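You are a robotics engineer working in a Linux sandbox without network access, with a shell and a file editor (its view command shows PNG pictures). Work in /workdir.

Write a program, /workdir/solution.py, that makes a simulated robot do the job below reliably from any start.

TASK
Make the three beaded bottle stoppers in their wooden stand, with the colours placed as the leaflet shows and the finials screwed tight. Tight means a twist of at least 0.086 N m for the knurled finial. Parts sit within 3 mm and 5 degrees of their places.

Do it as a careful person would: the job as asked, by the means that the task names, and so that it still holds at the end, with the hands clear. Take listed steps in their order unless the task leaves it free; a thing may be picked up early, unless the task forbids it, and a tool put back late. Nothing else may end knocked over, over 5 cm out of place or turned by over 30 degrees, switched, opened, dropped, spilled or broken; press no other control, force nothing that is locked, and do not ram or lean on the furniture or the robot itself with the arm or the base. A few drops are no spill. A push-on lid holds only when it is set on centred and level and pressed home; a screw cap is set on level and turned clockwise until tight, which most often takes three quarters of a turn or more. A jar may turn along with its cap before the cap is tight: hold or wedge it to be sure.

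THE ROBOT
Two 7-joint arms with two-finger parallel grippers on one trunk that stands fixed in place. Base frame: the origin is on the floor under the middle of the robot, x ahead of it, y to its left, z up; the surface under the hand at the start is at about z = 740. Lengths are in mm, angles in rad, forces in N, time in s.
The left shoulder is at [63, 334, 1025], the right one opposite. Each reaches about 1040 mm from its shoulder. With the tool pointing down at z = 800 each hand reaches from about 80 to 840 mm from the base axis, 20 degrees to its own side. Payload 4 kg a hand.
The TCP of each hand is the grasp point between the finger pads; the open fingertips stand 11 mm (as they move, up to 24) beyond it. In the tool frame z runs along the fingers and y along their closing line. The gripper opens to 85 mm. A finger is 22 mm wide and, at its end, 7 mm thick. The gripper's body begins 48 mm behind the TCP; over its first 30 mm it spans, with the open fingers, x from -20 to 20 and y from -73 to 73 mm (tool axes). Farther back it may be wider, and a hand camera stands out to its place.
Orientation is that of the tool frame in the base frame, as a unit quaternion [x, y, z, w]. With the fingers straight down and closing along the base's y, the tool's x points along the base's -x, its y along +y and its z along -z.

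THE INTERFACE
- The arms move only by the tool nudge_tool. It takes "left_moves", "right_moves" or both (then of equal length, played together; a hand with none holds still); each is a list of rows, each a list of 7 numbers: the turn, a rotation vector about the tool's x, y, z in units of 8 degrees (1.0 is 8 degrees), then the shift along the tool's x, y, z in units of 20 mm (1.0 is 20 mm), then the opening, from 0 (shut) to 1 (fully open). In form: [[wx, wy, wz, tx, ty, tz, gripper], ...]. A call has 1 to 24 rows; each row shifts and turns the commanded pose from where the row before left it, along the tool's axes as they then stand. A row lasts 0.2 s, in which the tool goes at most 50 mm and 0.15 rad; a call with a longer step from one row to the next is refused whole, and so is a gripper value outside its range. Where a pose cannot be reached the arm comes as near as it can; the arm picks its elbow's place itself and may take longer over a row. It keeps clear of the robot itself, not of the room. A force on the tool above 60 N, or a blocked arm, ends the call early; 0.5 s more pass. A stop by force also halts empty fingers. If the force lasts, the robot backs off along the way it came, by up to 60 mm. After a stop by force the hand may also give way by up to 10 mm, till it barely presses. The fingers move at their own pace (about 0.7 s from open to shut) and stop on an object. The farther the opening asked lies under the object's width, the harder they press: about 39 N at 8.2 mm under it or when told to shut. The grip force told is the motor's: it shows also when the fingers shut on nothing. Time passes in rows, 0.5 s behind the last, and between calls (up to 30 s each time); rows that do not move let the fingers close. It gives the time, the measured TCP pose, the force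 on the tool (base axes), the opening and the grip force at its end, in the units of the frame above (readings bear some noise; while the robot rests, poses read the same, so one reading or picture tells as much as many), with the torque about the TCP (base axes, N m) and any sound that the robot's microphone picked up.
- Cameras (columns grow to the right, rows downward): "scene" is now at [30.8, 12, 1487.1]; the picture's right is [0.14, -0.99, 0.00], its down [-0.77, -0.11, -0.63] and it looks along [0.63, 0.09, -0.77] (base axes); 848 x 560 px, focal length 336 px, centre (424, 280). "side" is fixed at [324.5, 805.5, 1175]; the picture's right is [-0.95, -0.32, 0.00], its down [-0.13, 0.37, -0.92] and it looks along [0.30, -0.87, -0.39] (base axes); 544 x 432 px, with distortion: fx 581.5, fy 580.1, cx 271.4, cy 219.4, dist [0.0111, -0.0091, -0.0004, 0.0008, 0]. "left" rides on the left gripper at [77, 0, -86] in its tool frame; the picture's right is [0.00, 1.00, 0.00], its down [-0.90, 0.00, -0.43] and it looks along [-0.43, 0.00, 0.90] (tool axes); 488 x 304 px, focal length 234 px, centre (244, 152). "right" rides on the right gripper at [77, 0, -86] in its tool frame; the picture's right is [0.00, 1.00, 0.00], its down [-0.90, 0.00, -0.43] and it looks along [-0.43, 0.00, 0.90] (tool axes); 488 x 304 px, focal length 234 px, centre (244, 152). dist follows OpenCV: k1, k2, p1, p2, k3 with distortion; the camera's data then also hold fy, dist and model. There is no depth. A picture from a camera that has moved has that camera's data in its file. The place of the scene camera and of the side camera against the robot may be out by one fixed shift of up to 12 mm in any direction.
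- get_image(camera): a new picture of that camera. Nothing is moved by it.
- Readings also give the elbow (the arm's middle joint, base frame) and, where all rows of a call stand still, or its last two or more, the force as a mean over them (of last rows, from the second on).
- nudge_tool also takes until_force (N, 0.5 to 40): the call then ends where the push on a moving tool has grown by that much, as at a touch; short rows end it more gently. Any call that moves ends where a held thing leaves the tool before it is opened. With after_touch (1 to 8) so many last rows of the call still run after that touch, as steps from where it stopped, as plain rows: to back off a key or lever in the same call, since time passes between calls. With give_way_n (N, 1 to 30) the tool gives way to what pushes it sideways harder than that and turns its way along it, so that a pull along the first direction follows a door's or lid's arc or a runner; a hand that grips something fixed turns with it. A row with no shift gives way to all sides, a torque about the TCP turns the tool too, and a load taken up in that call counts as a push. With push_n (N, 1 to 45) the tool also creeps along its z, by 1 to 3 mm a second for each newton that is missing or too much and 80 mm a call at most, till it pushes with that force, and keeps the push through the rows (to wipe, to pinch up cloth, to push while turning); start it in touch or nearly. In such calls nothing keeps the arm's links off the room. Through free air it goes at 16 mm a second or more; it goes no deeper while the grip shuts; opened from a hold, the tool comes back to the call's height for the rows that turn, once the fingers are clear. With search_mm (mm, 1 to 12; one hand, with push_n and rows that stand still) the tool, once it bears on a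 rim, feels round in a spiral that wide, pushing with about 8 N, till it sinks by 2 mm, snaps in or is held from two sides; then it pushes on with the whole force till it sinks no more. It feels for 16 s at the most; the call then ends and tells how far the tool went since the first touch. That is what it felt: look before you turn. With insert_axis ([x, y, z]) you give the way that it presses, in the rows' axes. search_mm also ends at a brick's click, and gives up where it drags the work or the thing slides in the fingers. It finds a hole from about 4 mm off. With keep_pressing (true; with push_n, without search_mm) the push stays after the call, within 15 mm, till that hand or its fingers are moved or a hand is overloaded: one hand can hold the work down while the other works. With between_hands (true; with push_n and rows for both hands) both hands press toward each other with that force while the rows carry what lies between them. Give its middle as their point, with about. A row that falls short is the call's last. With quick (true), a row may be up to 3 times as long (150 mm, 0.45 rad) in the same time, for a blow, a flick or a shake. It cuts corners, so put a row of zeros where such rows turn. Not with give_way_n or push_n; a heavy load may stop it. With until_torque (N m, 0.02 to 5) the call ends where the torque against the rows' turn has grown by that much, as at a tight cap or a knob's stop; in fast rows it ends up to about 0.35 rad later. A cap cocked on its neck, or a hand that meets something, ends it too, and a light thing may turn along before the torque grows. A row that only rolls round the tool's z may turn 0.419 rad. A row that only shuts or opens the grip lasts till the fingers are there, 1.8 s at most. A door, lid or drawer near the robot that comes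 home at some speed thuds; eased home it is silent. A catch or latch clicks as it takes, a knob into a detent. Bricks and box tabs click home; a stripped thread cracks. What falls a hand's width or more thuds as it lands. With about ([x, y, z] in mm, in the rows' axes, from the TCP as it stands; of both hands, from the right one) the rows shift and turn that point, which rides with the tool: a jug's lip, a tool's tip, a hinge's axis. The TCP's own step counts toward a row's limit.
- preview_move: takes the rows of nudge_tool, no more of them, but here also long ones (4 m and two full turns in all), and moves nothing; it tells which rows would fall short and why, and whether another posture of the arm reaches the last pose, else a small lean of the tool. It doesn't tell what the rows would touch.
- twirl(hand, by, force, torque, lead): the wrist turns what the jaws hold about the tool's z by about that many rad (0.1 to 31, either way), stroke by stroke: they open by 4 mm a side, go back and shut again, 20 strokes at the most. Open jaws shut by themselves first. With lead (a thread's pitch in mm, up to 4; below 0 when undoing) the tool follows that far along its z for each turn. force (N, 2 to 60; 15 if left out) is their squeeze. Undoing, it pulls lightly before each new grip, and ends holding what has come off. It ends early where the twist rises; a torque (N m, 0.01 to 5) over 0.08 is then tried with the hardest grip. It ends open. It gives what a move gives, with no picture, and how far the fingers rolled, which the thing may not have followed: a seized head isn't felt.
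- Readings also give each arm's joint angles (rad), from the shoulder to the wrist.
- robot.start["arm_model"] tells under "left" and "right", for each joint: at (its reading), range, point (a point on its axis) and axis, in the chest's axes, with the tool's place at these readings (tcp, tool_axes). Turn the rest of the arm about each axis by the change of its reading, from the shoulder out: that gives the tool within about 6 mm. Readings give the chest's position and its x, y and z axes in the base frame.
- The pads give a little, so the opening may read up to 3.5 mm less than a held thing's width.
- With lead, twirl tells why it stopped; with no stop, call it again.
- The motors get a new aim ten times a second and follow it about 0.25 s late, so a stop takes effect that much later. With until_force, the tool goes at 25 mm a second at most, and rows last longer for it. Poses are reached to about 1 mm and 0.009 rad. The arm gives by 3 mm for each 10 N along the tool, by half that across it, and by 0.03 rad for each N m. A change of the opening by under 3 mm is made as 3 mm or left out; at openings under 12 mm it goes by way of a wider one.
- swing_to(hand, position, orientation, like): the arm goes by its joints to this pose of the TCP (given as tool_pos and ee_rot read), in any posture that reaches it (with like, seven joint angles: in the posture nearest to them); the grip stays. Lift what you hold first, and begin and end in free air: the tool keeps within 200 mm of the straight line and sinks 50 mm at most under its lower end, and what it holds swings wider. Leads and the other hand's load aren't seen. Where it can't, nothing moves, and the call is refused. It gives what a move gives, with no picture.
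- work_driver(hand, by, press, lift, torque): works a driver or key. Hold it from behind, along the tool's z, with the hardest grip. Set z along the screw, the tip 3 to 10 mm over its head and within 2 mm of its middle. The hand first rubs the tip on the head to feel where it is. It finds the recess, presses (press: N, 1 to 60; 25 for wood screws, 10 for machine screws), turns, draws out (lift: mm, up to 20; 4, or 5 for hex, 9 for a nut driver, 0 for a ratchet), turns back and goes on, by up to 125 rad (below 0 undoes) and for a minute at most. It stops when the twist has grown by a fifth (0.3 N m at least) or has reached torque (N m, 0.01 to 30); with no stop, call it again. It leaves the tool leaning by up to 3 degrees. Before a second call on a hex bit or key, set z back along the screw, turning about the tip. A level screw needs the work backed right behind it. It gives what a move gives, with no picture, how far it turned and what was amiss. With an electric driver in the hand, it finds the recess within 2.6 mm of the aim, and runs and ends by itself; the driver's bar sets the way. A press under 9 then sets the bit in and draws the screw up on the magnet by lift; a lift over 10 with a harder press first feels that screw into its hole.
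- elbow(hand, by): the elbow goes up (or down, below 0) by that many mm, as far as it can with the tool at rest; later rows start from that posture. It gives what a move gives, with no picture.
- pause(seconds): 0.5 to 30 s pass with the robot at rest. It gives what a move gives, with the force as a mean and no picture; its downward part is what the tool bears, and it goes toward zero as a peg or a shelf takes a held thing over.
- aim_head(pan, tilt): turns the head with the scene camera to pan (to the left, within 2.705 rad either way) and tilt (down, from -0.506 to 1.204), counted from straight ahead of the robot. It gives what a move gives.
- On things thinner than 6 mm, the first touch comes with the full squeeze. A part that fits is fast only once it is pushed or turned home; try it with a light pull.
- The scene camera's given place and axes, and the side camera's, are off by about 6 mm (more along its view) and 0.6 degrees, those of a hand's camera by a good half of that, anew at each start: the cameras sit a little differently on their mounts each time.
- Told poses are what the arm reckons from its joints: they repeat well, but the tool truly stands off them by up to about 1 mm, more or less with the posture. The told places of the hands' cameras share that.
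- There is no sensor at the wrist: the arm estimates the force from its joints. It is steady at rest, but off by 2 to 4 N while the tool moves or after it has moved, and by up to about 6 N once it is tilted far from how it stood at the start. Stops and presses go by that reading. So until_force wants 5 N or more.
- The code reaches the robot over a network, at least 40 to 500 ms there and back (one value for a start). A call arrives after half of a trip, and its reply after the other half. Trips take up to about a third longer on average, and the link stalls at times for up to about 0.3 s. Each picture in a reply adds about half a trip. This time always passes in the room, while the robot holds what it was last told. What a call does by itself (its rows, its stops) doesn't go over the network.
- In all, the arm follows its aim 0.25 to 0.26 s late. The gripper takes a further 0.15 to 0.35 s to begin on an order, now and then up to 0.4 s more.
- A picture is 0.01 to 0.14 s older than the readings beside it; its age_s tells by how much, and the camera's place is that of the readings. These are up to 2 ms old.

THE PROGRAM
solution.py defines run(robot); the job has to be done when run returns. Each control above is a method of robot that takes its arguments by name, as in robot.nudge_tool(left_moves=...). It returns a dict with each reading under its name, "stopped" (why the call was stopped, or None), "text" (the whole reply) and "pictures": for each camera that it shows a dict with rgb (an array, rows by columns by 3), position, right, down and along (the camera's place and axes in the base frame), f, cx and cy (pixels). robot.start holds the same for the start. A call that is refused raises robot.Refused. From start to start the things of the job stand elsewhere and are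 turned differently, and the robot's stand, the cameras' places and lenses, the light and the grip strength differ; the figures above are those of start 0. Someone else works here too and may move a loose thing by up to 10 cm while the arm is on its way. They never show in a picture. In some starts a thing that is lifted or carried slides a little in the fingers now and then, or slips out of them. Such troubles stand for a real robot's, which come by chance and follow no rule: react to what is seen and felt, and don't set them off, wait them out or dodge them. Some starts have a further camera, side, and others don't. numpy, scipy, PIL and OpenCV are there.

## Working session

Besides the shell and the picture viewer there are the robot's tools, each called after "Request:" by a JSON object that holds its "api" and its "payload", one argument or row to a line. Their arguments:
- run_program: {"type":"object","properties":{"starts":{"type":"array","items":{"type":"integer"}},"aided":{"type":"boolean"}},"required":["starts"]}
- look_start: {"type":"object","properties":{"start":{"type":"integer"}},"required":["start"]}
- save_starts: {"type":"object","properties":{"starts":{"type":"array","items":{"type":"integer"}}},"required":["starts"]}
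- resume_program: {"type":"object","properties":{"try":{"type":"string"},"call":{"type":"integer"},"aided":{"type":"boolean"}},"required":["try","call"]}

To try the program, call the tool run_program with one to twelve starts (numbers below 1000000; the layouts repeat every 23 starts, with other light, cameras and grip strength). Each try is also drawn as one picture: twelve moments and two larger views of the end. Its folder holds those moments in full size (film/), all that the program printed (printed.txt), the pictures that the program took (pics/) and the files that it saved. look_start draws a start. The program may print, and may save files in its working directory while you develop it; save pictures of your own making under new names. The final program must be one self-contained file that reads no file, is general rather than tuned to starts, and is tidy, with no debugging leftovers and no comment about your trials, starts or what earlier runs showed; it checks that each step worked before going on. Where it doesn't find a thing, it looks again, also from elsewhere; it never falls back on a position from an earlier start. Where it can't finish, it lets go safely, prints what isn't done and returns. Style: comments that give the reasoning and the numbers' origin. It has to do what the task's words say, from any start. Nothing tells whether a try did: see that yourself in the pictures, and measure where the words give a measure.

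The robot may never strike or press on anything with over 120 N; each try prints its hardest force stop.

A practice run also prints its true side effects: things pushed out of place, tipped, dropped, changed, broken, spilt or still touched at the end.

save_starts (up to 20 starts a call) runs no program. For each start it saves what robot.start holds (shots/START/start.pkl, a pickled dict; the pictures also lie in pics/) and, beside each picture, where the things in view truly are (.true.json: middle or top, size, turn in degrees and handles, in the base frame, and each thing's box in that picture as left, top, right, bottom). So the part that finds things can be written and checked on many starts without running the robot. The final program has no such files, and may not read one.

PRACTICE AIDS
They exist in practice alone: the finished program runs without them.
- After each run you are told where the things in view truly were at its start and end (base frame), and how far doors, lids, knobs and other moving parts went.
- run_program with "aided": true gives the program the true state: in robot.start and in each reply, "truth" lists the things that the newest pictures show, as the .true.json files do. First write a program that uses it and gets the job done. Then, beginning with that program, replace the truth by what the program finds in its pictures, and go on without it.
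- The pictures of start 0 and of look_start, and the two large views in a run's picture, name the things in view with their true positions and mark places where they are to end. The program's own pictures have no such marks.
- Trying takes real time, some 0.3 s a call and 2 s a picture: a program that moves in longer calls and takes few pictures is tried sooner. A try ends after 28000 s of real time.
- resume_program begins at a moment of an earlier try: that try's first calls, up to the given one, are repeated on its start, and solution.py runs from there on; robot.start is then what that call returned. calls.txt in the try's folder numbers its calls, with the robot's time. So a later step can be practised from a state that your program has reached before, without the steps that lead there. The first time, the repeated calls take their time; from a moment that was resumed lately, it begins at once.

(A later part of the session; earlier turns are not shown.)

```bash
cd /workdir && wc -l src/*.py && cat src/a_head.py src/b_space.py
```

```text
  173 src/a_head.py
  100 src/b_space.py
  150 src/c_arm.py
  307 src/d_vision.py
  171 src/e_plan.py
   62 src/t_job.py
  963 total
"""Builds three beaded bottle stoppers in their stand, in the leaflet's order.

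The hand cameras are first calibrated against the stand, and the colours are
read off the leaflet.  Every part is then looked at closely just before it is
gripped, stood upright or brought nearer if it has to be, set in its place by
touch, and checked there.  Lengths are in mm, angles in rad, forces in N.
"""
import itertools
from collections import namedtuple
from functools import lru_cache

import cv2
import numpy as np
from scipy.optimize import least_squares, linear_sum_assignment
from scipy.spatial.transform import Rotation

# ---------------------------------------------------------------- the kit
# Sizes as measured on the kit.  What is fixed to the board is given in the stand's
# frame: origin in the middle of its top, x away from the robot, y to the left, z up.
STAND_HALF, BOARD_HALF, TABLE_HALF = (35.0, 100.0), (160.0, 310.0), 600.0
RACK_Z, BOARD_Z, TABLE_Z = -10.0, -54.0, -68.0
SOCKET_Y = (68.0, 0.0, -68.0)               # left to right, as on the leaflet
SOCKET_CORNER = 15.3                        # from a socket's middle to a corner
RACK_XY = [(x, 165.0) for x in (-50.0, 20.0, 90.0)]
PEG_XY = [(x, y) for y in (240.0, -165.0) for x in (-50.0, 20.0, 90.0)]
PEG_FOOT = 6.0                              # a disc on its peg rides this high
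ROD_TOP = 56.0                              # of a seated blank
# x from, x to, y from, y to, top: the stand, the rack and the six clips round the stand.
FIXTURES = ([(-35, 35, -100, 100, 0), (-68, 108, 147, 183, RACK_Z)]
            + [(x - 7, x + 7, y - 13, y + 13, -43) for x in (-42, 42) for y in (-78, 78)]
            + [(-13, 13, y - 7, y + 7, -43) for y in (-107, 107)])
# Marks on the board that can pass for a part: the two ends of its label and its corners.
MARKS = [(-146, 240), (-146, 280)] + list(itertools.product((-155, 155), (-305, 305)))
# The leaflet leans back from its foot behind the board up to the wall.
LEAFLET_FOOT, LEAFLET_LEAN, LEAFLET_HALF, WALL_X = 182.0, np.radians(55), 225.0, 370.0
SURFACE_Z = 740.0                           # the table as the task gives it, until it is felt

# All parts are round about an axis.  outline: (radius, height) from the point that is
# gripped; holes: their rims, likewise; width: what the jaws read on it; seat: that
# point's height over the stand's top when the part is home; depth: how far the
# fingertips may pass it without getting in the way there.
Kind = namedtuple("Kind", "name outline holes width seat depth")
BLANK = Kind("blank", ((4, -49), (9.5, -9), (13.9, -9), (13.9, 9), (2.7, 9), (2.7, 55)),
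             (), 24.0, 1.0, -0.5)
DISC = Kind("disc bead", ((10.3, -6), (12.6, -4.5), (13.4, -2.2), (13.5, 0),
                          (13.4, 2.2), (12.6, 4.5), (10.3, 6)),
            ((2.9, -6), (2.9, 6)), 26.8, 16.0, 5.0)
SWIRL = Kind("swirl bead", ((4.0, -13), (9.8, -11.3), (13.7, -8.2), (15.8, -4.2), (16.4, 0),
                            (15.8, 4.2), (13.7, 8.2), (9.8, 11.3), (4.0, 13)),
             ((2.9, -13), (2.9, 13)), 32.8, 35.0, 9.0)
FINIAL = Kind("finial", ((10.3, -10), (10.3, 3), (9.1, 5.7), (6.8, 8.1), (3.5, 9.6), (1.0, 10)),
              ((2.9, -10),), 20.8, 58.0, 7.5)
PITCH, THREAD = 0.8, 4.8                    # a finial goes on by six turns
# Colours as log(red / green), log(blue / green), counted from the grey of the table.
GREY = (0.08, -0.1)
COLOURS = {DISC: {"white": (0.0, 0.0), "yellow": (0.18, -1.23), "purple": (0.37, 0.64)},
           SWIRL: {"blue": (-0.09, 0.43), "green": (-0.33, -0.36), "orange": (0.48, -0.23)},
           BLANK: {"steel": (0.0, 0.0)}, FINIAL: {"steel": (0.03, -0.02)}}

# ---------------------------------------------------------------- geometry
UP = np.array([0.0, 0.0, 1.0])
UPPER_ARM, FOREARM, HAND = 420.8, 314.5, 309.5      # link lengths, from arm_model
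CAMERA, FULL_OPEN = np.array([77.0, 0.0, -86.0]), 85.0


def unit(v):
    return v / np.linalg.norm(v)


def wrap(angle):
    return (angle + np.pi) % (2 * np.pi) - np.pi


def turn(rotvec):
    return Rotation.from_rotvec(rotvec).as_matrix()


def about_z(angle):
    c, s = np.cos(angle), np.sin(angle)
    return np.array([[c, -s, 0.0], [s, c, 0.0], [0.0, 0.0, 1.0]])


def heading(v):
    return np.arctan2(v[1], v[0])


def apart(a, b):
    """Distance between two points as seen from above."""
    return float(np.hypot(a[0] - b[0], a[1] - b[1]))


def tool_axes(yaw, pitch=0.0):
    """Fingers down with the camera's side towards yaw; pitch swings them that way."""
    c, s = np.cos(pitch), np.sin(pitch)
    return about_z(yaw) @ np.array([[c, 0.0, s], [0.0, -1.0, 0.0], [s, 0.0, -c]])


def swing(a, b):
    """Rotation vector of the shortest turn from direction a to direction b."""
    axis = np.cross(a, b)
    size = np.linalg.norm(axis)
    return axis / size * np.arctan2(size, a @ b) if size > 1e-9 else np.zeros(3)


def grid(reach, step, height=0.0):
    """Shifts on a square grid about zero, in layers if a height is given."""
    across, up = (np.arange(-round(r / step), round(r / step) + 1) * step for r in (reach, height))
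    return np.array(list(itertools.product(across, across, up)), float)


class Part:
    """A part of the kit and what is known of its pose."""

    def __init__(self, kind, pos, axis=UP, spin=0.0, colour="steel"):
        self.kind, self.colour = kind, colour
        self.pos, self.axis = np.array(pos, float), np.array(axis, float)
        self.spin = spin            # heading of a flat of an upright blank's hexagon
        self.seen_by = None         # the arm whose close look gave the pose
        self.home = False

    @property
    def name(self):
        return f"{self.colour} {self.kind.name}"

    @property
    def upright(self):
        return self.axis[2] > np.cos(np.radians(12))

    def take_pose(self, other):
        self.pos, self.axis, self.spin = other.pos, other.axis, other.spin

    def rings(self):
        """Points on its surface, one ring for each point of its outline."""
        u = unit(np.cross(self.axis, UP if abs(self.axis[2]) < 0.9 else (1.0, 0.0, 0.0)))
        angles = np.arange(24)[:, None] * np.pi / 12
        ring = np.cos(angles) * u + np.sin(angles) * np.cross(self.axis, u)
        r, h = np.array(self.kind.outline, float).T
        return self.pos + r[:, None, None] * ring + h[:, None, None] * self.axis


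def under(kind, axis):
    """How high over its floor a part with this axis has its grip point."""
    if kind is BLANK and axis[2] > 0.9:
        return 9.0                  # upright, it hangs in a hole by its hexagon
    return max(r * np.sqrt(max(0.0, 1 - axis[2] ** 2)) - h * axis[2] for r, h in kind.outline)


class Stand:
    """The stand's pose, which also places the board and all that is fixed to it."""

    def __init__(self, pos, yaw):
        self.pos, self.yaw = np.array(pos, float), float(yaw)

    def to_base(self, points):
        return np.asarray(points, float) @ about_z(self.yaw).T + self.pos

    def from_base(self, points):
        return (np.asarray(points, float) - self.pos) @ about_z(self.yaw)

    def socket(self, index, height=0.0):
        return self.to_base((0.0, SOCKET_Y[index], height))

    def floor(self, points):
        """Height of the surface that a loose part at each place rests on.  The board counts
        as 4 mm wider: a part on the table cannot have its middle that near to it."""
        x, y, _ = np.moveaxis(self.from_base(points), -1, 0)
        z = np.where((abs(x) < BOARD_HALF[0] + 4) & (abs(y) < BOARD_HALF[1] + 4), BOARD_Z, TABLE_Z)
        for x0, x1, y0, y1, top in FIXTURES[:2]:
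            z = np.where((x0 < x) & (x < x1) & (y0 < y) & (y < y1), top, z)
        for px, py in PEG_XY:
            z = np.where(np.hypot(x - px, y - py) < 8, BOARD_Z + PEG_FOOT, z)
        return self.pos[2] + z


# ---------------------------------------------------------------- free space
def fingertip(opening):
    """How far the fingertips stand beyond the TCP: they swing on 57 mm links,
    from 11 mm when open to 24 mm when shut."""
    sine = opening / 2 / 57.15 - 0.094
    return 11.0 + 57.15 * (np.sqrt(1 - sine ** 2) - 0.763)


def finger_boxes(opening):
    """Pad, finger back and links on both sides: (x0, x1, y0, y1, z0, z1), tool frame."""
    y, tip = opening / 2, fingertip(opening)
    side = [(-11, 11, y, y + 7, tip - 38, tip), (-11, 11, y + 7, y + 15, tip - 50, tip - 10),
            (-20, 20, y + 1, y + 22, tip - 62, tip - 38), (-20, 20, y + 20, 73, -66, -44)]
    return side + [(x0, x1, -y1, -y0, z0, z1) for x0, x1, y0, y1, z0, z1 in side]


# Gripper body, wrist, cable box, hand camera and the module above it.
BODY_BOXES = [(-22, 22, -73, 73, -100, -48), (-42, 42, -42, 42, -340, -80),
              (-60, -38, -25, 25, -120, -80), (40, 100, -18, 18, -125, -76),
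              (0, 95, -50, 50, -168, -135)]


def box_skin(box, step):
    """Points about `step` apart on the faces of a box."""
    ticks = [np.linspace(a, b, int(abs(b - a) / step) + 2) for a, b in zip(box[::2], box[1::2])]
    grid = np.stack(np.meshgrid(*ticks, indexing="ij"), -1)
    inner = np.zeros(grid.shape[:3], bool)
    inner[1:-1, 1:-1, 1:-1] = True
    return grid[~inner]


@lru_cache(maxsize=None)
def hand_skin(opening):
    """The hand as two point sets: the fingers, which work close, and all the rest."""
    boxes = finger_boxes(opening)
    fingers = [box_skin(b, 5) for i, b in enumerate(boxes) if i % 4 < 2]
    rest = [box_skin(b, 12) for b in [b for i, b in enumerate(boxes) if i % 4 > 1] + BODY_BOXES]
    return np.vstack(fingers), np.vstack(rest)


CIRCLE = np.array([about_z(k * np.pi / 12)[:, 0] for k in range(24)])


class Terrain:
    """Everything on the table as a height map, one cell per mm in the stand's frame.

    Nothing overhangs, so a pose that is free can be reached straight from above.
    """
    CORNER, SIZE = np.array([-560, -700]), (1000, 1400)

    def __init__(self, stand, parts, leaflet):
        self.stand, self.grown = stand, {}
        xs, ys = np.indices(self.SIZE, sparse=True)
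        xs, ys = xs + self.CORNER[0], ys + self.CORNER[1]
        slope = np.maximum(xs - LEAFLET_FOOT + 4, 0) * np.tan(LEAFLET_LEAN)
        height = TABLE_Z + slope * ((leaflet[0] < ys) & (ys < leaflet[1]))
        room = (xs > WALL_X) | (ys > TABLE_HALF)                    # the wall and the shelf
        self.height = np.where(room, 900, height).astype(np.float32)
        x, y = BOARD_HALF
        for x0, x1, y0, y1, top in [(-x, x, -y, y, BOARD_Z)] + FIXTURES:
            self.raise_to([(x0, y0), (x0, y1), (x1, y1), (x1, y0)], top)
        for peg in PEG_XY:
            self.raise_to(peg + 10 * CIRCLE[:, :2], BOARD_Z + PEG_FOOT)
            self.raise_to(peg + 3 * CIRCLE[:, :2], BOARD_Z + PEG_FOOT + 9)
        for part in parts:
            skin = stand.from_base(part.rings())
            for band in map(np.vstack, zip(skin, skin[1:])):
                self.raise_to(band[:, :2], band[:, 2].max())

    def raise_to(self, points, top):
        cells = np.round(np.asarray(points) - self.CORNER).astype(np.int32).clip(0, np.array(self.SIZE) - 1)
        low, high = cells.min(0), cells.max(0) + 1
        inside = np.zeros(high - low, np.uint8)
        cv2.fillConvexPoly(inside, cv2.convexHull(np.ascontiguousarray((cells - low)[:, ::-1])), 1)
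        patch = self.height[low[0]:high[0], low[1]:high[1]]
        patch[inside > 0] = np.maximum(patch[inside > 0], top)

    def depth(self, points, margin):
        """How far each point lies under the map once that is widened by the margin."""
        if margin not in self.grown:
            disc = cv2.getStructuringElement(cv2.MORPH_ELLIPSE, (2 * margin + 1,) * 2)
            self.grown[margin] = cv2.dilate(self.height, disc)
        local = self.stand.from_base(points)
        cells = np.round(local[..., :2] - self.CORNER).astype(int).clip(0, np.array(self.SIZE) - 1)
        return self.grown[margin][cells[..., 0], cells[..., 1]] - local[..., 2]

    def lift(self, pos, rot, opening, margin):
        """How far the hand must rise from this pose to be free (below 0: it is).
        All but the fingers keeps 5 mm more, since its shape is known less well."""
        fingers, rest = hand_skin(round(opening))
        return max(self.depth(pos + fingers @ rot.T, margin).max(),
                   self.depth(pos + rest @ rot.T, margin + 5).max() + 5)

    def hides(self, eye, target):
        """Whether something other than the target (20 mm round it) blocks the view."""
        line = target + np.linspace(0.0, 0.8, 40)[:, None] * (eye - target)
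        beyond = np.linalg.norm((line - target)[:, :2], axis=1) > 20
        return bool((self.depth(line, 2)[beyond] > 0).any())
```

```bash
cd /workdir && cat src/c_arm.py
```

```text
# ---------------------------------------------------------------- the arms
class Trouble(Exception):
    """A step did not go as planned; the caller looks again and starts it anew."""


class Arm:
    """One arm: its readings, its reach and its basic moves."""

    def __init__(self, robot, readings, name):
        self.robot, self.readings, self.name = robot, readings, name
        self.side = 1 if name == "left" else -1
        model = robot.start["arm_model"][name]
        self.shoulder = np.add(robot.start["chest position"], model["point"][1])
        self.asked = self.opening       # the opening that rows keep
        self.load = None                # points of the held part, tool frame
        self.mount = np.zeros(6)        # correction of the hand camera, see View
        self.parked = False

    @property
    def pos(self):
        return np.array(self.readings[self.name + "_tool_pos"], float)

    @property
    def rot(self):
        return Rotation.from_quat(self.readings[self.name + "_ee_rot"]).as_matrix()

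    @property
    def opening(self):
        return float(self.readings[self.name + "_opening"])

    def call(self, tool, **arguments):
        reply = getattr(self.robot, tool)(**arguments)
        self.readings.update({k: v for k, v in reply.items() if k.startswith(("left_", "right_"))})
        return reply

    def wrist_roll(self, pos, rot, slack=0.0):
        """The last joint's angle at this pose with the elbow up, or None if out of reach.
        The limits stay off the stretched arm, the straight wrist and the joints' ends."""
        wrist = pos - HAND * rot[:, 2] - self.shoulder
        span = np.linalg.norm(wrist)
        if not 330 - 300 * slack < span < 722 + 50 * slack:
            return None
        along = wrist / span
        normal = unit(np.array([-along[1], along[0], 0.0]))
        foot = (UPPER_ARM ** 2 - FOREARM ** 2 + span ** 2) / (2 * span)
        elbow = foot * along + np.sqrt(UPPER_ARM ** 2 - foot ** 2) * np.cross(along, normal)
        forearm = (wrist - elbow) / FOREARM
        hinge = unit(np.cross(forearm, rot[:, 2]))
        roll = np.arctan2(-hinge @ rot[:, 0], -hinge @ rot[:, 1])
        bend = np.arccos(forearm @ rot[:, 2])
        fits = 0.35 - slack < bend < 1.85 + slack and hinge @ normal > -0.2 - slack
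        return roll if fits and abs(roll) < 2.65 + 2 * slack else None

    def lean_and_yaw(self, pos, rot):
        """An orientation as a lean from straight down after a turn about the vertical.
        The yaw is wound as the wrist is, so paths never cross its dead angle."""
        lean = swing(-UP, rot[:, 2])
        yaw = heading((turn(-lean) @ rot)[:, 0])
        middle = heading(pos - HAND * rot[:, 2] - self.shoulder)
        middle -= self.wrist_roll(pos, rot, 0.2) or 0.0
        return lean, middle + wrap(yaw - middle)

    def line(self, start, end, step):
        """Poses along a straight move, one per row (0.13 rad stays under a row's limit)."""
        (lean0, yaw0), (lean1, yaw1) = self.lean_and_yaw(*start), self.lean_and_yaw(*end)
        angle = np.hypot(np.linalg.norm(lean1 - lean0), yaw1 - yaw0)
        count = int(max(np.linalg.norm(end[0] - start[0]) / step, angle / 0.125)) + 1
        return [(start[0] + s * (end[0] - start[0]),
                 turn(lean0 + s * (lean1 - lean0)) @ tool_axes(yaw0 + s * (yaw1 - yaw0)))
                for s in np.linspace(0, 1, count + 1)]

    def play(self, rows, **options):
        """Runs rows of (turn, shift) in the tool's axes; tells whether they were cut short."""
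        self.parked = False
        grip = min(1.0, self.asked / FULL_OPEN)
        rows = [[*map(float, w / np.radians(8)), *map(float, t / 20), grip] for w, t in rows]
        for i in range(0, len(rows), 24):
            reply = self.call("nudge_tool", **{self.name + "_moves": rows[i:i + 24]}, **options)
            if self.load is not None and self.opening < 3:
                self.load = None
                raise Trouble("the part left the fingers")
            if reply["stopped"]:
                return True
        return False

    def move(self, pos, rot, step=40.0):
        poses = self.line((self.pos, self.rot), (pos, rot), step)
        rows = [(Rotation.from_matrix(r0.T @ r1).as_rotvec(), r0.T @ (p1 - p0))
                for (p0, r0), (p1, r1) in zip(poses, poses[1:])]
        if self.play(rows) or np.linalg.norm(self.pos - pos) > 8:
            raise Trouble(f"the {self.name} arm did not get where it was sent")

    def settle(self, pos, rot, within=0.6):
        """A move ends up to 1 mm off; a few corrections bring it closer."""
        for _ in range(5):
            self.move(pos, rot, 15.0)
            if apart(self.pos, pos) < within:
                return

    def rise(self, by, step=15.0):
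        count = int(abs(by) / step) + 1
        self.play([(np.zeros(3), self.rot.T @ UP * by / count)] * count)

    def lower(self, to, force=7.0, step=3.0):
        """Goes straight down to a height; tells whether a touch ended the move."""
        way = self.pos[2] - to
        count = int(abs(way) / step) + 1
        return self.play([(np.zeros(3), self.rot.T @ -UP * way / count)] * count, until_force=force)

    def feel_in(self):
        """From a touch on a rim, spirals until the part sinks in."""
        self.play([(np.zeros(3), np.zeros(3))] * 2, push_n=6, search_mm=4,
                  insert_axis=[float(v) for v in self.rot.T @ -UP])

    def grip(self, opening):
        self.asked, self.load = opening, None
        self.play([(np.zeros(3), np.zeros(3))])

    def travel(self, pos, rot, terrain):
        """Up, across and down, just high enough to clear everything by 12 mm."""
        opening = self.asked if self.load is None else self.opening
        start = self.pos, self.rot
        path = self.line(start, (pos, rot), 10.0)
        lifts = [terrain.lift(p, r, opening, 8) for p, r in path]
        if self.load is not None:
            lifts = [max(lift, terrain.depth(p + self.load @ r.T, 8).max())
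                     for lift, (p, r) in zip(lifts, path)]
        step = 45.0 if self.load is None else 30.0
        if max(lifts) > -12:
            level = max(p[2] + lift + 12 for lift, (p, _) in zip(lifts, path))
            if start[0][2] < level - 1:
                self.rise(level - start[0][2])
            if pos[2] < level - 1:
                self.move(np.array([pos[0], pos[1], level]), rot, step)
                step = 20.0
        self.move(pos, rot, step)

    def park_pose(self):
        """Beside the board, out of the other arm's way and of the head's view."""
        return np.array([330.0, 400.0 * self.side, 1060.0]), tool_axes(0.0)

    def unwind(self):
        """Swings by the joints to the park pose, elbow up and the wrist mid-range."""
        pos, rot = self.park_pose()
        self.call("swing_to", hand=self.name, position=pos.tolist(),
                  orientation=Rotation.from_matrix(rot).as_quat().tolist(),
                  like=[-0.24, -0.05, 0.0, 1.85, 0.0, 1.35, 0.0])
        self.parked = True
```

```bash
cd /workdir && cat src/d_vision.py
```

```text
# ---------------------------------------------------------------- pictures
class View:
    """A picture, its camera, and the edges in it."""

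    def __init__(self, picture, arm=None):
        self.rgb, self.arm = picture["rgb"], arm
        self.told_eye = np.array(picture["position"], float)
        self.told_axes = np.array([picture[k] for k in ("right", "down", "along")], float)
        self.focal, self.centre = picture["f"], np.array([picture["cx"], picture["cy"]]) - 0.5
        self.open = np.ones(self.rgb.shape[:2], np.uint8)       # 0 where the fingers are
        if arm:
            for box in finger_boxes(arm.opening):
                corners = self.project(arm.pos + box_skin(box, 99) @ arm.rot.T)
                cv2.fillConvexPoly(self.open, cv2.convexHull(corners.astype(np.int32)), 0)
            self.open = cv2.erode(self.open, np.ones((17, 17), np.uint8))
        # Logarithms make contrasts independent of exposure, colour cast and shade.
        self.log = np.log(cv2.GaussianBlur(self.rgb.astype(np.float32), (0, 0), 0.8) + 12)
        gx, gy = (cv2.Scharr(self.log, -1, dx, 1 - dx, scale=1 / 32) for dx in (1, 0))
        xx, xy, yy = (gx * gx).mean(2), (gx * gy).mean(2), (gy * gy).mean(2)
        self.tensor = np.dstack([xx - yy, 2 * xy, xx + yy])
        # Each edge becomes a vector at twice its angle, so its polarity drops out, and of
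        # length about 1 however strong it is, so chrome's faint rim counts like its glints.
        energy = xx + yy + 0.015 ** 2
        scale = np.sqrt(energy * cv2.GaussianBlur(energy, (0, 0), 2.0))
        # The third plane marks strong contrast of any direction, such as glints.
        glints = (xx + yy) / (xx + yy + 0.07 ** 2)
        self.edges = np.dstack([(xx - yy) / scale, 2 * xy / scale, glints]) * self.open[..., None]

    @property
    def mount(self):
        """Shift and turn of the camera from its told place, in its own axes."""
        return self.arm.mount if self.arm else np.zeros(6)

    @property
    def eye(self):
        return self.told_eye + self.mount[:3] @ self.told_axes

    def project(self, points):
        local = (points - self.eye) @ (turn(self.mount[3:]) @ self.told_axes).T
        return self.centre + self.focal * local[..., :2] / np.maximum(local[..., 2:], 10.0)

    @staticmethod
    def sample(image, pixels):
        """Values at an (m, n, 2) array of pixels; 0 outside the picture."""
        return cv2.remap(image, pixels.astype(np.float32), None, cv2.INTER_LINEAR)

    def match(self, shifts, lines, weights, glints=None):
        """For each shift of the lines (n, 2, 3): how many pixels of edge run along them."""
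        pixels = self.project(lines.reshape(-1, 3) + shifts[:, None]).reshape(len(shifts), -1, 2, 2)
        dx, dy = np.moveaxis(pixels[:, :, 1] - pixels[:, :, 0], -1, 0)
        found = self.sample(self.edges, pixels.mean(2))
        along = found[..., 0] * (dy * dy - dx * dx) - found[..., 1] * 2 * dx * dy
        length = np.hypot(dx, dy) + 1e-6
        return along / length @ weights + (0 if glints is None else found[..., 2] * length @ glints)

    def colours(self, pixels):
        """The colours at an (m, n, 2) array of pixels, and which of them can be trusted."""
        log, rgb = self.sample(self.log, pixels), self.sample(self.rgb, pixels)
        good = (self.sample(self.open, pixels) > 0) & (rgb.max(-1) < 250)
        return log[..., ::2] - log[..., 1:2] - GREY, good

    def nearest_edges(self, lines, reach):
        """For each line: its normal, the strongest edge within reach pixels along
        that, and whether there is one."""
        pixels = self.project(lines)
        normal = (pixels[:, 1] - pixels[:, 0])[:, ::-1] * (1, -1)
        normal /= np.linalg.norm(normal, axis=1, keepdims=True)
        steps = np.arange(-reach, reach + 0.1, 0.25)
        found = self.sample(self.edges, pixels.mean(1) + steps[:, None, None] * normal)
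        strength = found[..., 0] * (normal[:, 0] ** 2 - normal[:, 1] ** 2) + found[..., 1] * 2 * normal.prod(1)
        peak = np.maximum(strength - 0.75 * strength.max(0), 0) + 1e-9
        return normal, pixels.mean(1) + (steps @ peak / peak.sum(0))[:, None] * normal, strength.max(0) > 0.6


def chop(corners, step, closed=True):
    """A polygon's sides as short lines."""
    corners = np.array(corners, float)
    lines = []
    for a, b in zip(corners, np.roll(corners, -1, 0) if closed else corners[1:]):
        points = np.linspace(a, b, int(np.linalg.norm(b - a) / step) + 2)
        lines.append(np.stack([points[:-1], points[1:]], 1))
    return np.vstack(lines)


def rectangle(half, z):
    return [(sx * half[0], sy * half[1], z) for sx, sy in ((1, 1), (-1, 1), (-1, -1), (1, -1))]


HEXAGON = np.array([about_z(k * np.pi / 3) @ (0, SOCKET_CORNER, 0) for k in range(6)])
STAND_LINES = np.vstack([chop(rectangle(STAND_HALF, 0), 4)]
                        + [chop(HEXAGON + (0, y, 0), 4) for y in SOCKET_Y])
BOARD_LINES = chop(rectangle(BOARD_HALF, BOARD_Z), 20)


def find_stand(view):
    """Searches the head's picture for the outlines of the board and of the stand's top."""
    lines = np.vstack([BOARD_LINES, chop(rectangle(STAND_HALF, 0), 14)])
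    weights, best = np.ones(len(lines)), None
    middle = np.array([620.0, 0.0, SURFACE_Z - TABLE_Z])
    shifts = grid(300, 6) * (0.6, 1, 0) + middle
    for yaw in np.radians(np.arange(-21, 22, 1.5)):
        scores = view.match(shifts, lines @ about_z(yaw).T, weights)
        if not best or scores.max() > best[0]:
            best = scores.max(), Stand(shifts[scores.argmax()], yaw)
    return best


def fit_stand(views, stand, arm):
    """Finds the stand's place and the camera's mount that best explain the views.
    Returns the stand and the share of its outline that then lies on an edge."""
    shifts = grid(36, 2)
    scores = sum(v.match(shifts, stand.to_base(STAND_LINES), np.ones(len(STAND_LINES))) for v in views)
    start = stand.pos + shifts[scores.argmax()]
    # The unknowns, in units of their likely size: the stand's x, y and yaw, then the mount.
    sizes = np.array([20, 20, 0.05, 3, 3, 3, 0.006, 0.006, 0.006])

    def pose(x):
        arm.mount = (x * sizes)[3:]
        return Stand(start + (x * sizes)[:3] * (1, 1, 0), stand.yaw + x[2] * sizes[2])

    def gaps(x, aims):
        middles = pose(x).to_base(STAND_LINES.mean(1))
        return np.concatenate([((view.project(middles) - aim) * normal).sum(1)[seen]
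                               for view, (normal, aim, seen) in zip(views, aims)])

    x = np.zeros(9)
    for reach in (8, 6, 4, 3, 2, 2):
        aims = [view.nearest_edges(pose(x).to_base(STAND_LINES), reach) for view in views]
        # The arctangent mutes stray edges; a view's points err together, so each counts little.
        x = least_squares(lambda x: np.append(np.arctan(gaps(x, aims) * 3 / reach) * reach / 6, x), x).x
    return pose(x), np.sum(abs(gaps(x, aims)) < 1) / (len(views) * len(STAND_LINES))


@lru_cache(maxsize=None)
def mesh(kind):
    """A part's surface as lines (n, 2, 3), with the normals of the two faces at each
    (n, 2, 3) and which of them are creases, lie on the knurl or ring the dome."""
    corners = np.array(((0, kind.outline[0][1]),) + kind.outline + ((0, kind.outline[-1][1]),), float)
    r, h = np.vstack([corners[:1], chop(corners, 2.5, closed=False)[:, 1]]).T[..., None]
    angles = np.arange(25) * np.pi / 12
    if kind is BLANK:
        r = np.where(r > 13.8, 12 / np.cos((angles + np.pi / 6) % (np.pi / 3) - np.pi / 6), r)
    points = np.stack(np.broadcast_arrays(r * np.cos(angles), r * np.sin(angles), h), -1)
    faces = np.cross(points[1:, 1:] - points[:-1, :-1], points[1:, :-1] - points[:-1, 1:])
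    faces /= np.linalg.norm(faces, axis=2, keepdims=True)
    round_lines = np.stack([points[1:-1, :-1], points[1:-1, 1:]], 2), np.stack([faces[:-1], faces[1:]], 2)
    long_lines = np.stack([points[:-1, :-1], points[1:, :-1]], 2), np.stack([faces, np.roll(faces, 1, 1)], 2)
    lines, normals = (np.vstack([a.reshape(-1, 2, 3), b.reshape(-1, 2, 3)])
                      for a, b in zip(round_lines, long_lines))
    crease = (normals[:, 0] * normals[:, 1]).sum(1) < np.cos(np.radians(50))
    for radius, height in kind.holes:
        ring = chop([about_z(a) @ (radius, 0, height) for a in angles[:-1:2]], 9)
        lines, crease = np.vstack([lines, ring]), np.append(crease, [True] * len(ring))
        normals = np.vstack([normals, np.tile(UP * np.sign(height), (len(ring), 2, 1))])
    level = lines[:, 0, 2] == lines[:, 1, 2]
    knurled = (abs(normals[..., 2]) < 0.01).sum(1) * (kind is FINIAL)
    dome = level & (lines[:, 0, 2] > 4) & (kind is FINIAL)
    return lines, normals, crease | (knurled == 1), (knurled == 2) & ~level, dome


def outline(part, eye, floor=0.0):
    """The lines of a part that show from this eye, with their weights as edges and as glints.

    Chrome mirrors the table, so a finial's silhouette alone hardly tells how it lies.
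    But its knurl draws streaks along the axis and its dome is full of glints.
    """
    lines, normals, crease, knurl, dome = mesh(part.kind)
    rot = turn(swing(UP, part.axis) if part.axis[2] > -0.999 else (np.pi, 0, 0)) @ about_z(part.spin)
    sight = (eye - part.pos) @ rot - lines.mean(1)
    facing = np.einsum("nfk,nk->nf", normals, sight / np.linalg.norm(sight, axis=1, keepdims=True))
    front = facing > 0
    edge = (front[:, 0] != front[:, 1]) | (crease & front[:, 0])
    square = np.maximum(facing.min(1), 0)
    weights, glints = np.where(edge, 1.0, 0.9 * knurl * square), 0.35 * dome * square
    lines = part.pos + lines @ rot.T
    shown = (weights + glints > 0) & (lines[..., 2].min(1) > floor - 0.5)
    return lines[shown], weights[shown], glints[shown]


def unlike(colours, model):
    """How far colours are from a model colour, which may show paler or deeper."""
    model = np.array(model)
    depth = np.clip(colours @ model / max(model @ model, 1e-6), 0.8, 2.5)
    return np.linalg.norm(colours - depth[..., None] * model, axis=-1)


def colour_at(views, pos):
    """The median colour within 7 mm of a point; grey if no view shows it."""
    found = []
    for view in views:
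        colours, good = view.colours(view.project(pos + 1.75 * grid(4, 1))[None])
        found.extend(colours[good])
    return np.median(found, axis=0) if len(found) > 8 else np.zeros(2)


def read_leaflet(view, stand):
    """The colours in the picture of the finished stoppers, left to right, and the y of the
    leaflet's middle; None if they cannot be told.

    There the swirl beads are 45 mm apart, each 4.5 mm lower than the last and 13 mm over
    its disc; the middle one is some 95 mm up the sheet and 26 mm left of its middle.
    """
    up, left = np.meshgrid(np.arange(50, 140.0), np.arange(-150, 200.0), indexing="ij")
    sheet = np.dstack([LEAFLET_FOOT + up * np.cos(LEAFLET_LEAN), left, TABLE_Z + up * np.sin(LEAFLET_LEAN)])
    colours, _ = view.colours(view.project(stand.to_base(sheet)))

    def misfits(kind, patch, drop):
        maps = {name: cv2.blur(np.minimum(unlike(colours, model), 0.6), patch)
                for name, model in COLOURS[kind].items()}
        return {order: sum(np.roll(maps[name], (drop + round(4.5 * k), 45 * k), (0, 1))
                           for k, name in zip((-1, 0, 1), order)) / 3
                for order in itertools.permutations(maps)}

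    swirls, discs = misfits(SWIRL, (17, 13), 0), misfits(DISC, (11, 5), 13)
    together = np.min(list(swirls.values()), 0) + np.min(list(discs.values()), 0)
    at = np.unravel_index(together.argmin(), together.shape)
    orders = {}
    for kind, misfit in ((SWIRL, swirls), (DISC, discs)):
        best, second = sorted(misfit, key=lambda order: misfit[order][at])[:2]
        if misfit[best][at] > 0.25 or misfit[second][at] < misfit[best][at] + 0.1:
            return None
        orders[kind] = best
    return orders, left[at] - 26


def find_spots(views, stand, solids):
    """Places where something small lies, as (position, strength).

    Such a thing has edges of all directions close together; the board's rim, its grain and
    the shadows have not.  solids are the known things, as point sets, which are left out.
    """
    x, y = np.meshgrid(np.arange(-410, 350, 2.0), np.arange(-580, 580, 2.0), indexing="ij")
    points = stand.to_base(np.dstack([x, y, 0 * x]))
    points[..., 2] = stand.floor(points) + 12
    total, weight = 0.0, 0.3
    for view in views:
        free = view.open.copy()
        for solid in solids:
            cv2.fillConvexPoly(free, cv2.convexHull(np.round(view.project(solid)).astype(np.int32)), 0)
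        free = cv2.erode(free, np.ones((5, 5), np.uint8), borderValue=0).astype(np.float32)
        window = 7 * view.focal / (view.eye[2] - stand.pos[2] - BOARD_Z)       # 7 mm, in pixels
        tensor = view.tensor * (free / (view.tensor[..., 2] + 0.04 ** 2))[..., None]
        tensor = cv2.GaussianBlur(tensor, (0, 0), window)
        pixels = view.project(points)
        shown = view.sample(cv2.GaussianBlur(free, (0, 0), window) * free, pixels)
        total += shown * view.sample(tensor[..., 2] - np.hypot(tensor[..., 0], tensor[..., 1]), pixels)
        weight += shown ** 2
    strength = total / weight
    peaks = (strength == cv2.dilate(strength, np.ones((9, 9), np.uint8))) & (strength > 0.1)
    return list(zip(points[peaks], strength[peaks]))


class Sighting:
    """The evidence for each way that a loose part may rest near a guess, view by view."""

    def __init__(self, kind, guess, stand, reach):
        self.stand, self.views, self.scores = stand, [], 0.0
        self.floor = stand.floor(guess)
        self.shifts = grid(reach, reach / 12)
        self.shifts[:, 2] = stand.floor(guess + self.shifts) - self.floor
        level = [(axis, 0.0) for axis in CIRCLE]
        if kind is FINIAL:
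            poses = [(UP, 0.0), (-UP, 0.0)] + level
        elif kind is not BLANK:             # a bead is the same from both ends
            poses = [(UP, 0.0)] + level[:12]
        elif min(apart(stand.from_base(guess), xy) for xy in RACK_XY) < 12:
            poses = [(UP, spin) for spin in np.radians(range(-30, 30, 10))]
        else:                               # on its hexagon alone, or on the cone's tip too
            poses = level + [(unit(axis + 0.2 * UP), 0.0) for axis in CIRCLE]
        self.poses = [Part(kind, (*guess[:2], self.floor + under(kind, axis)), axis, spin)
                      for axis, spin in poses]

    def add(self, view):
        self.views.append(view)
        self.scores += np.array([view.match(self.shifts, *outline(pose, view.eye, self.floor))
                                 for pose in self.poses])

    def best(self):
        """The likeliest pose, and its lead over all that point another way."""
        index, shift = np.unravel_index(self.scores.argmax(), self.scores.shape)
        pose = self.poses[index]
        both_ends = pose.kind in (DISC, SWIRL)
        rivals = [scores.max() for other, scores in zip(self.poses, self.scores)
                  if (abs if both_ends else float)(other.axis @ pose.axis) < 0.75]
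        found = Part(pose.kind, pose.pos + self.shifts[shift], pose.axis, pose.spin)
        return found, self.scores.max() - max(rivals, default=0.0)


def refine(part, views, floor, reach=2.0, height=0.0):
    """Moves a part's pose to where it fits the views best, to a quarter of a mm."""
    for step, span in ((reach / 4, (reach, height)), (0.25, (reach / 4, min(height, 0.5)))):
        shifts, best = grid(span[0], step, span[1]), None
        for angle in np.radians((0, -3, 3, -6, 6) if abs(part.axis[2]) < 0.9 else (0,)):
            pose = Part(part.kind, part.pos, about_z(angle) @ part.axis, part.spin)
            scores = sum(view.match(shifts, *outline(pose, view.eye, floor)) for view in views)
            if not best or scores.max() > best[0]:
                best = scores.max(), pose.pos + shifts[scores.argmax()], pose.axis
        _, part.pos, part.axis = best


def likeness(part, view, floor):
    """The share of a part's outline that the view bears out, as far as it can show it."""
    lines, weights, glints = outline(part, view.eye, floor)
    pixels = view.project(lines)
    length = np.linalg.norm(pixels[:, 1] - pixels[:, 0], axis=1) * view.sample(view.open, pixels.mean(1)[None])[0]
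    return view.match(np.zeros((1, 3)), lines, weights, glints)[0] / (length @ (weights + glints) + 10)
```

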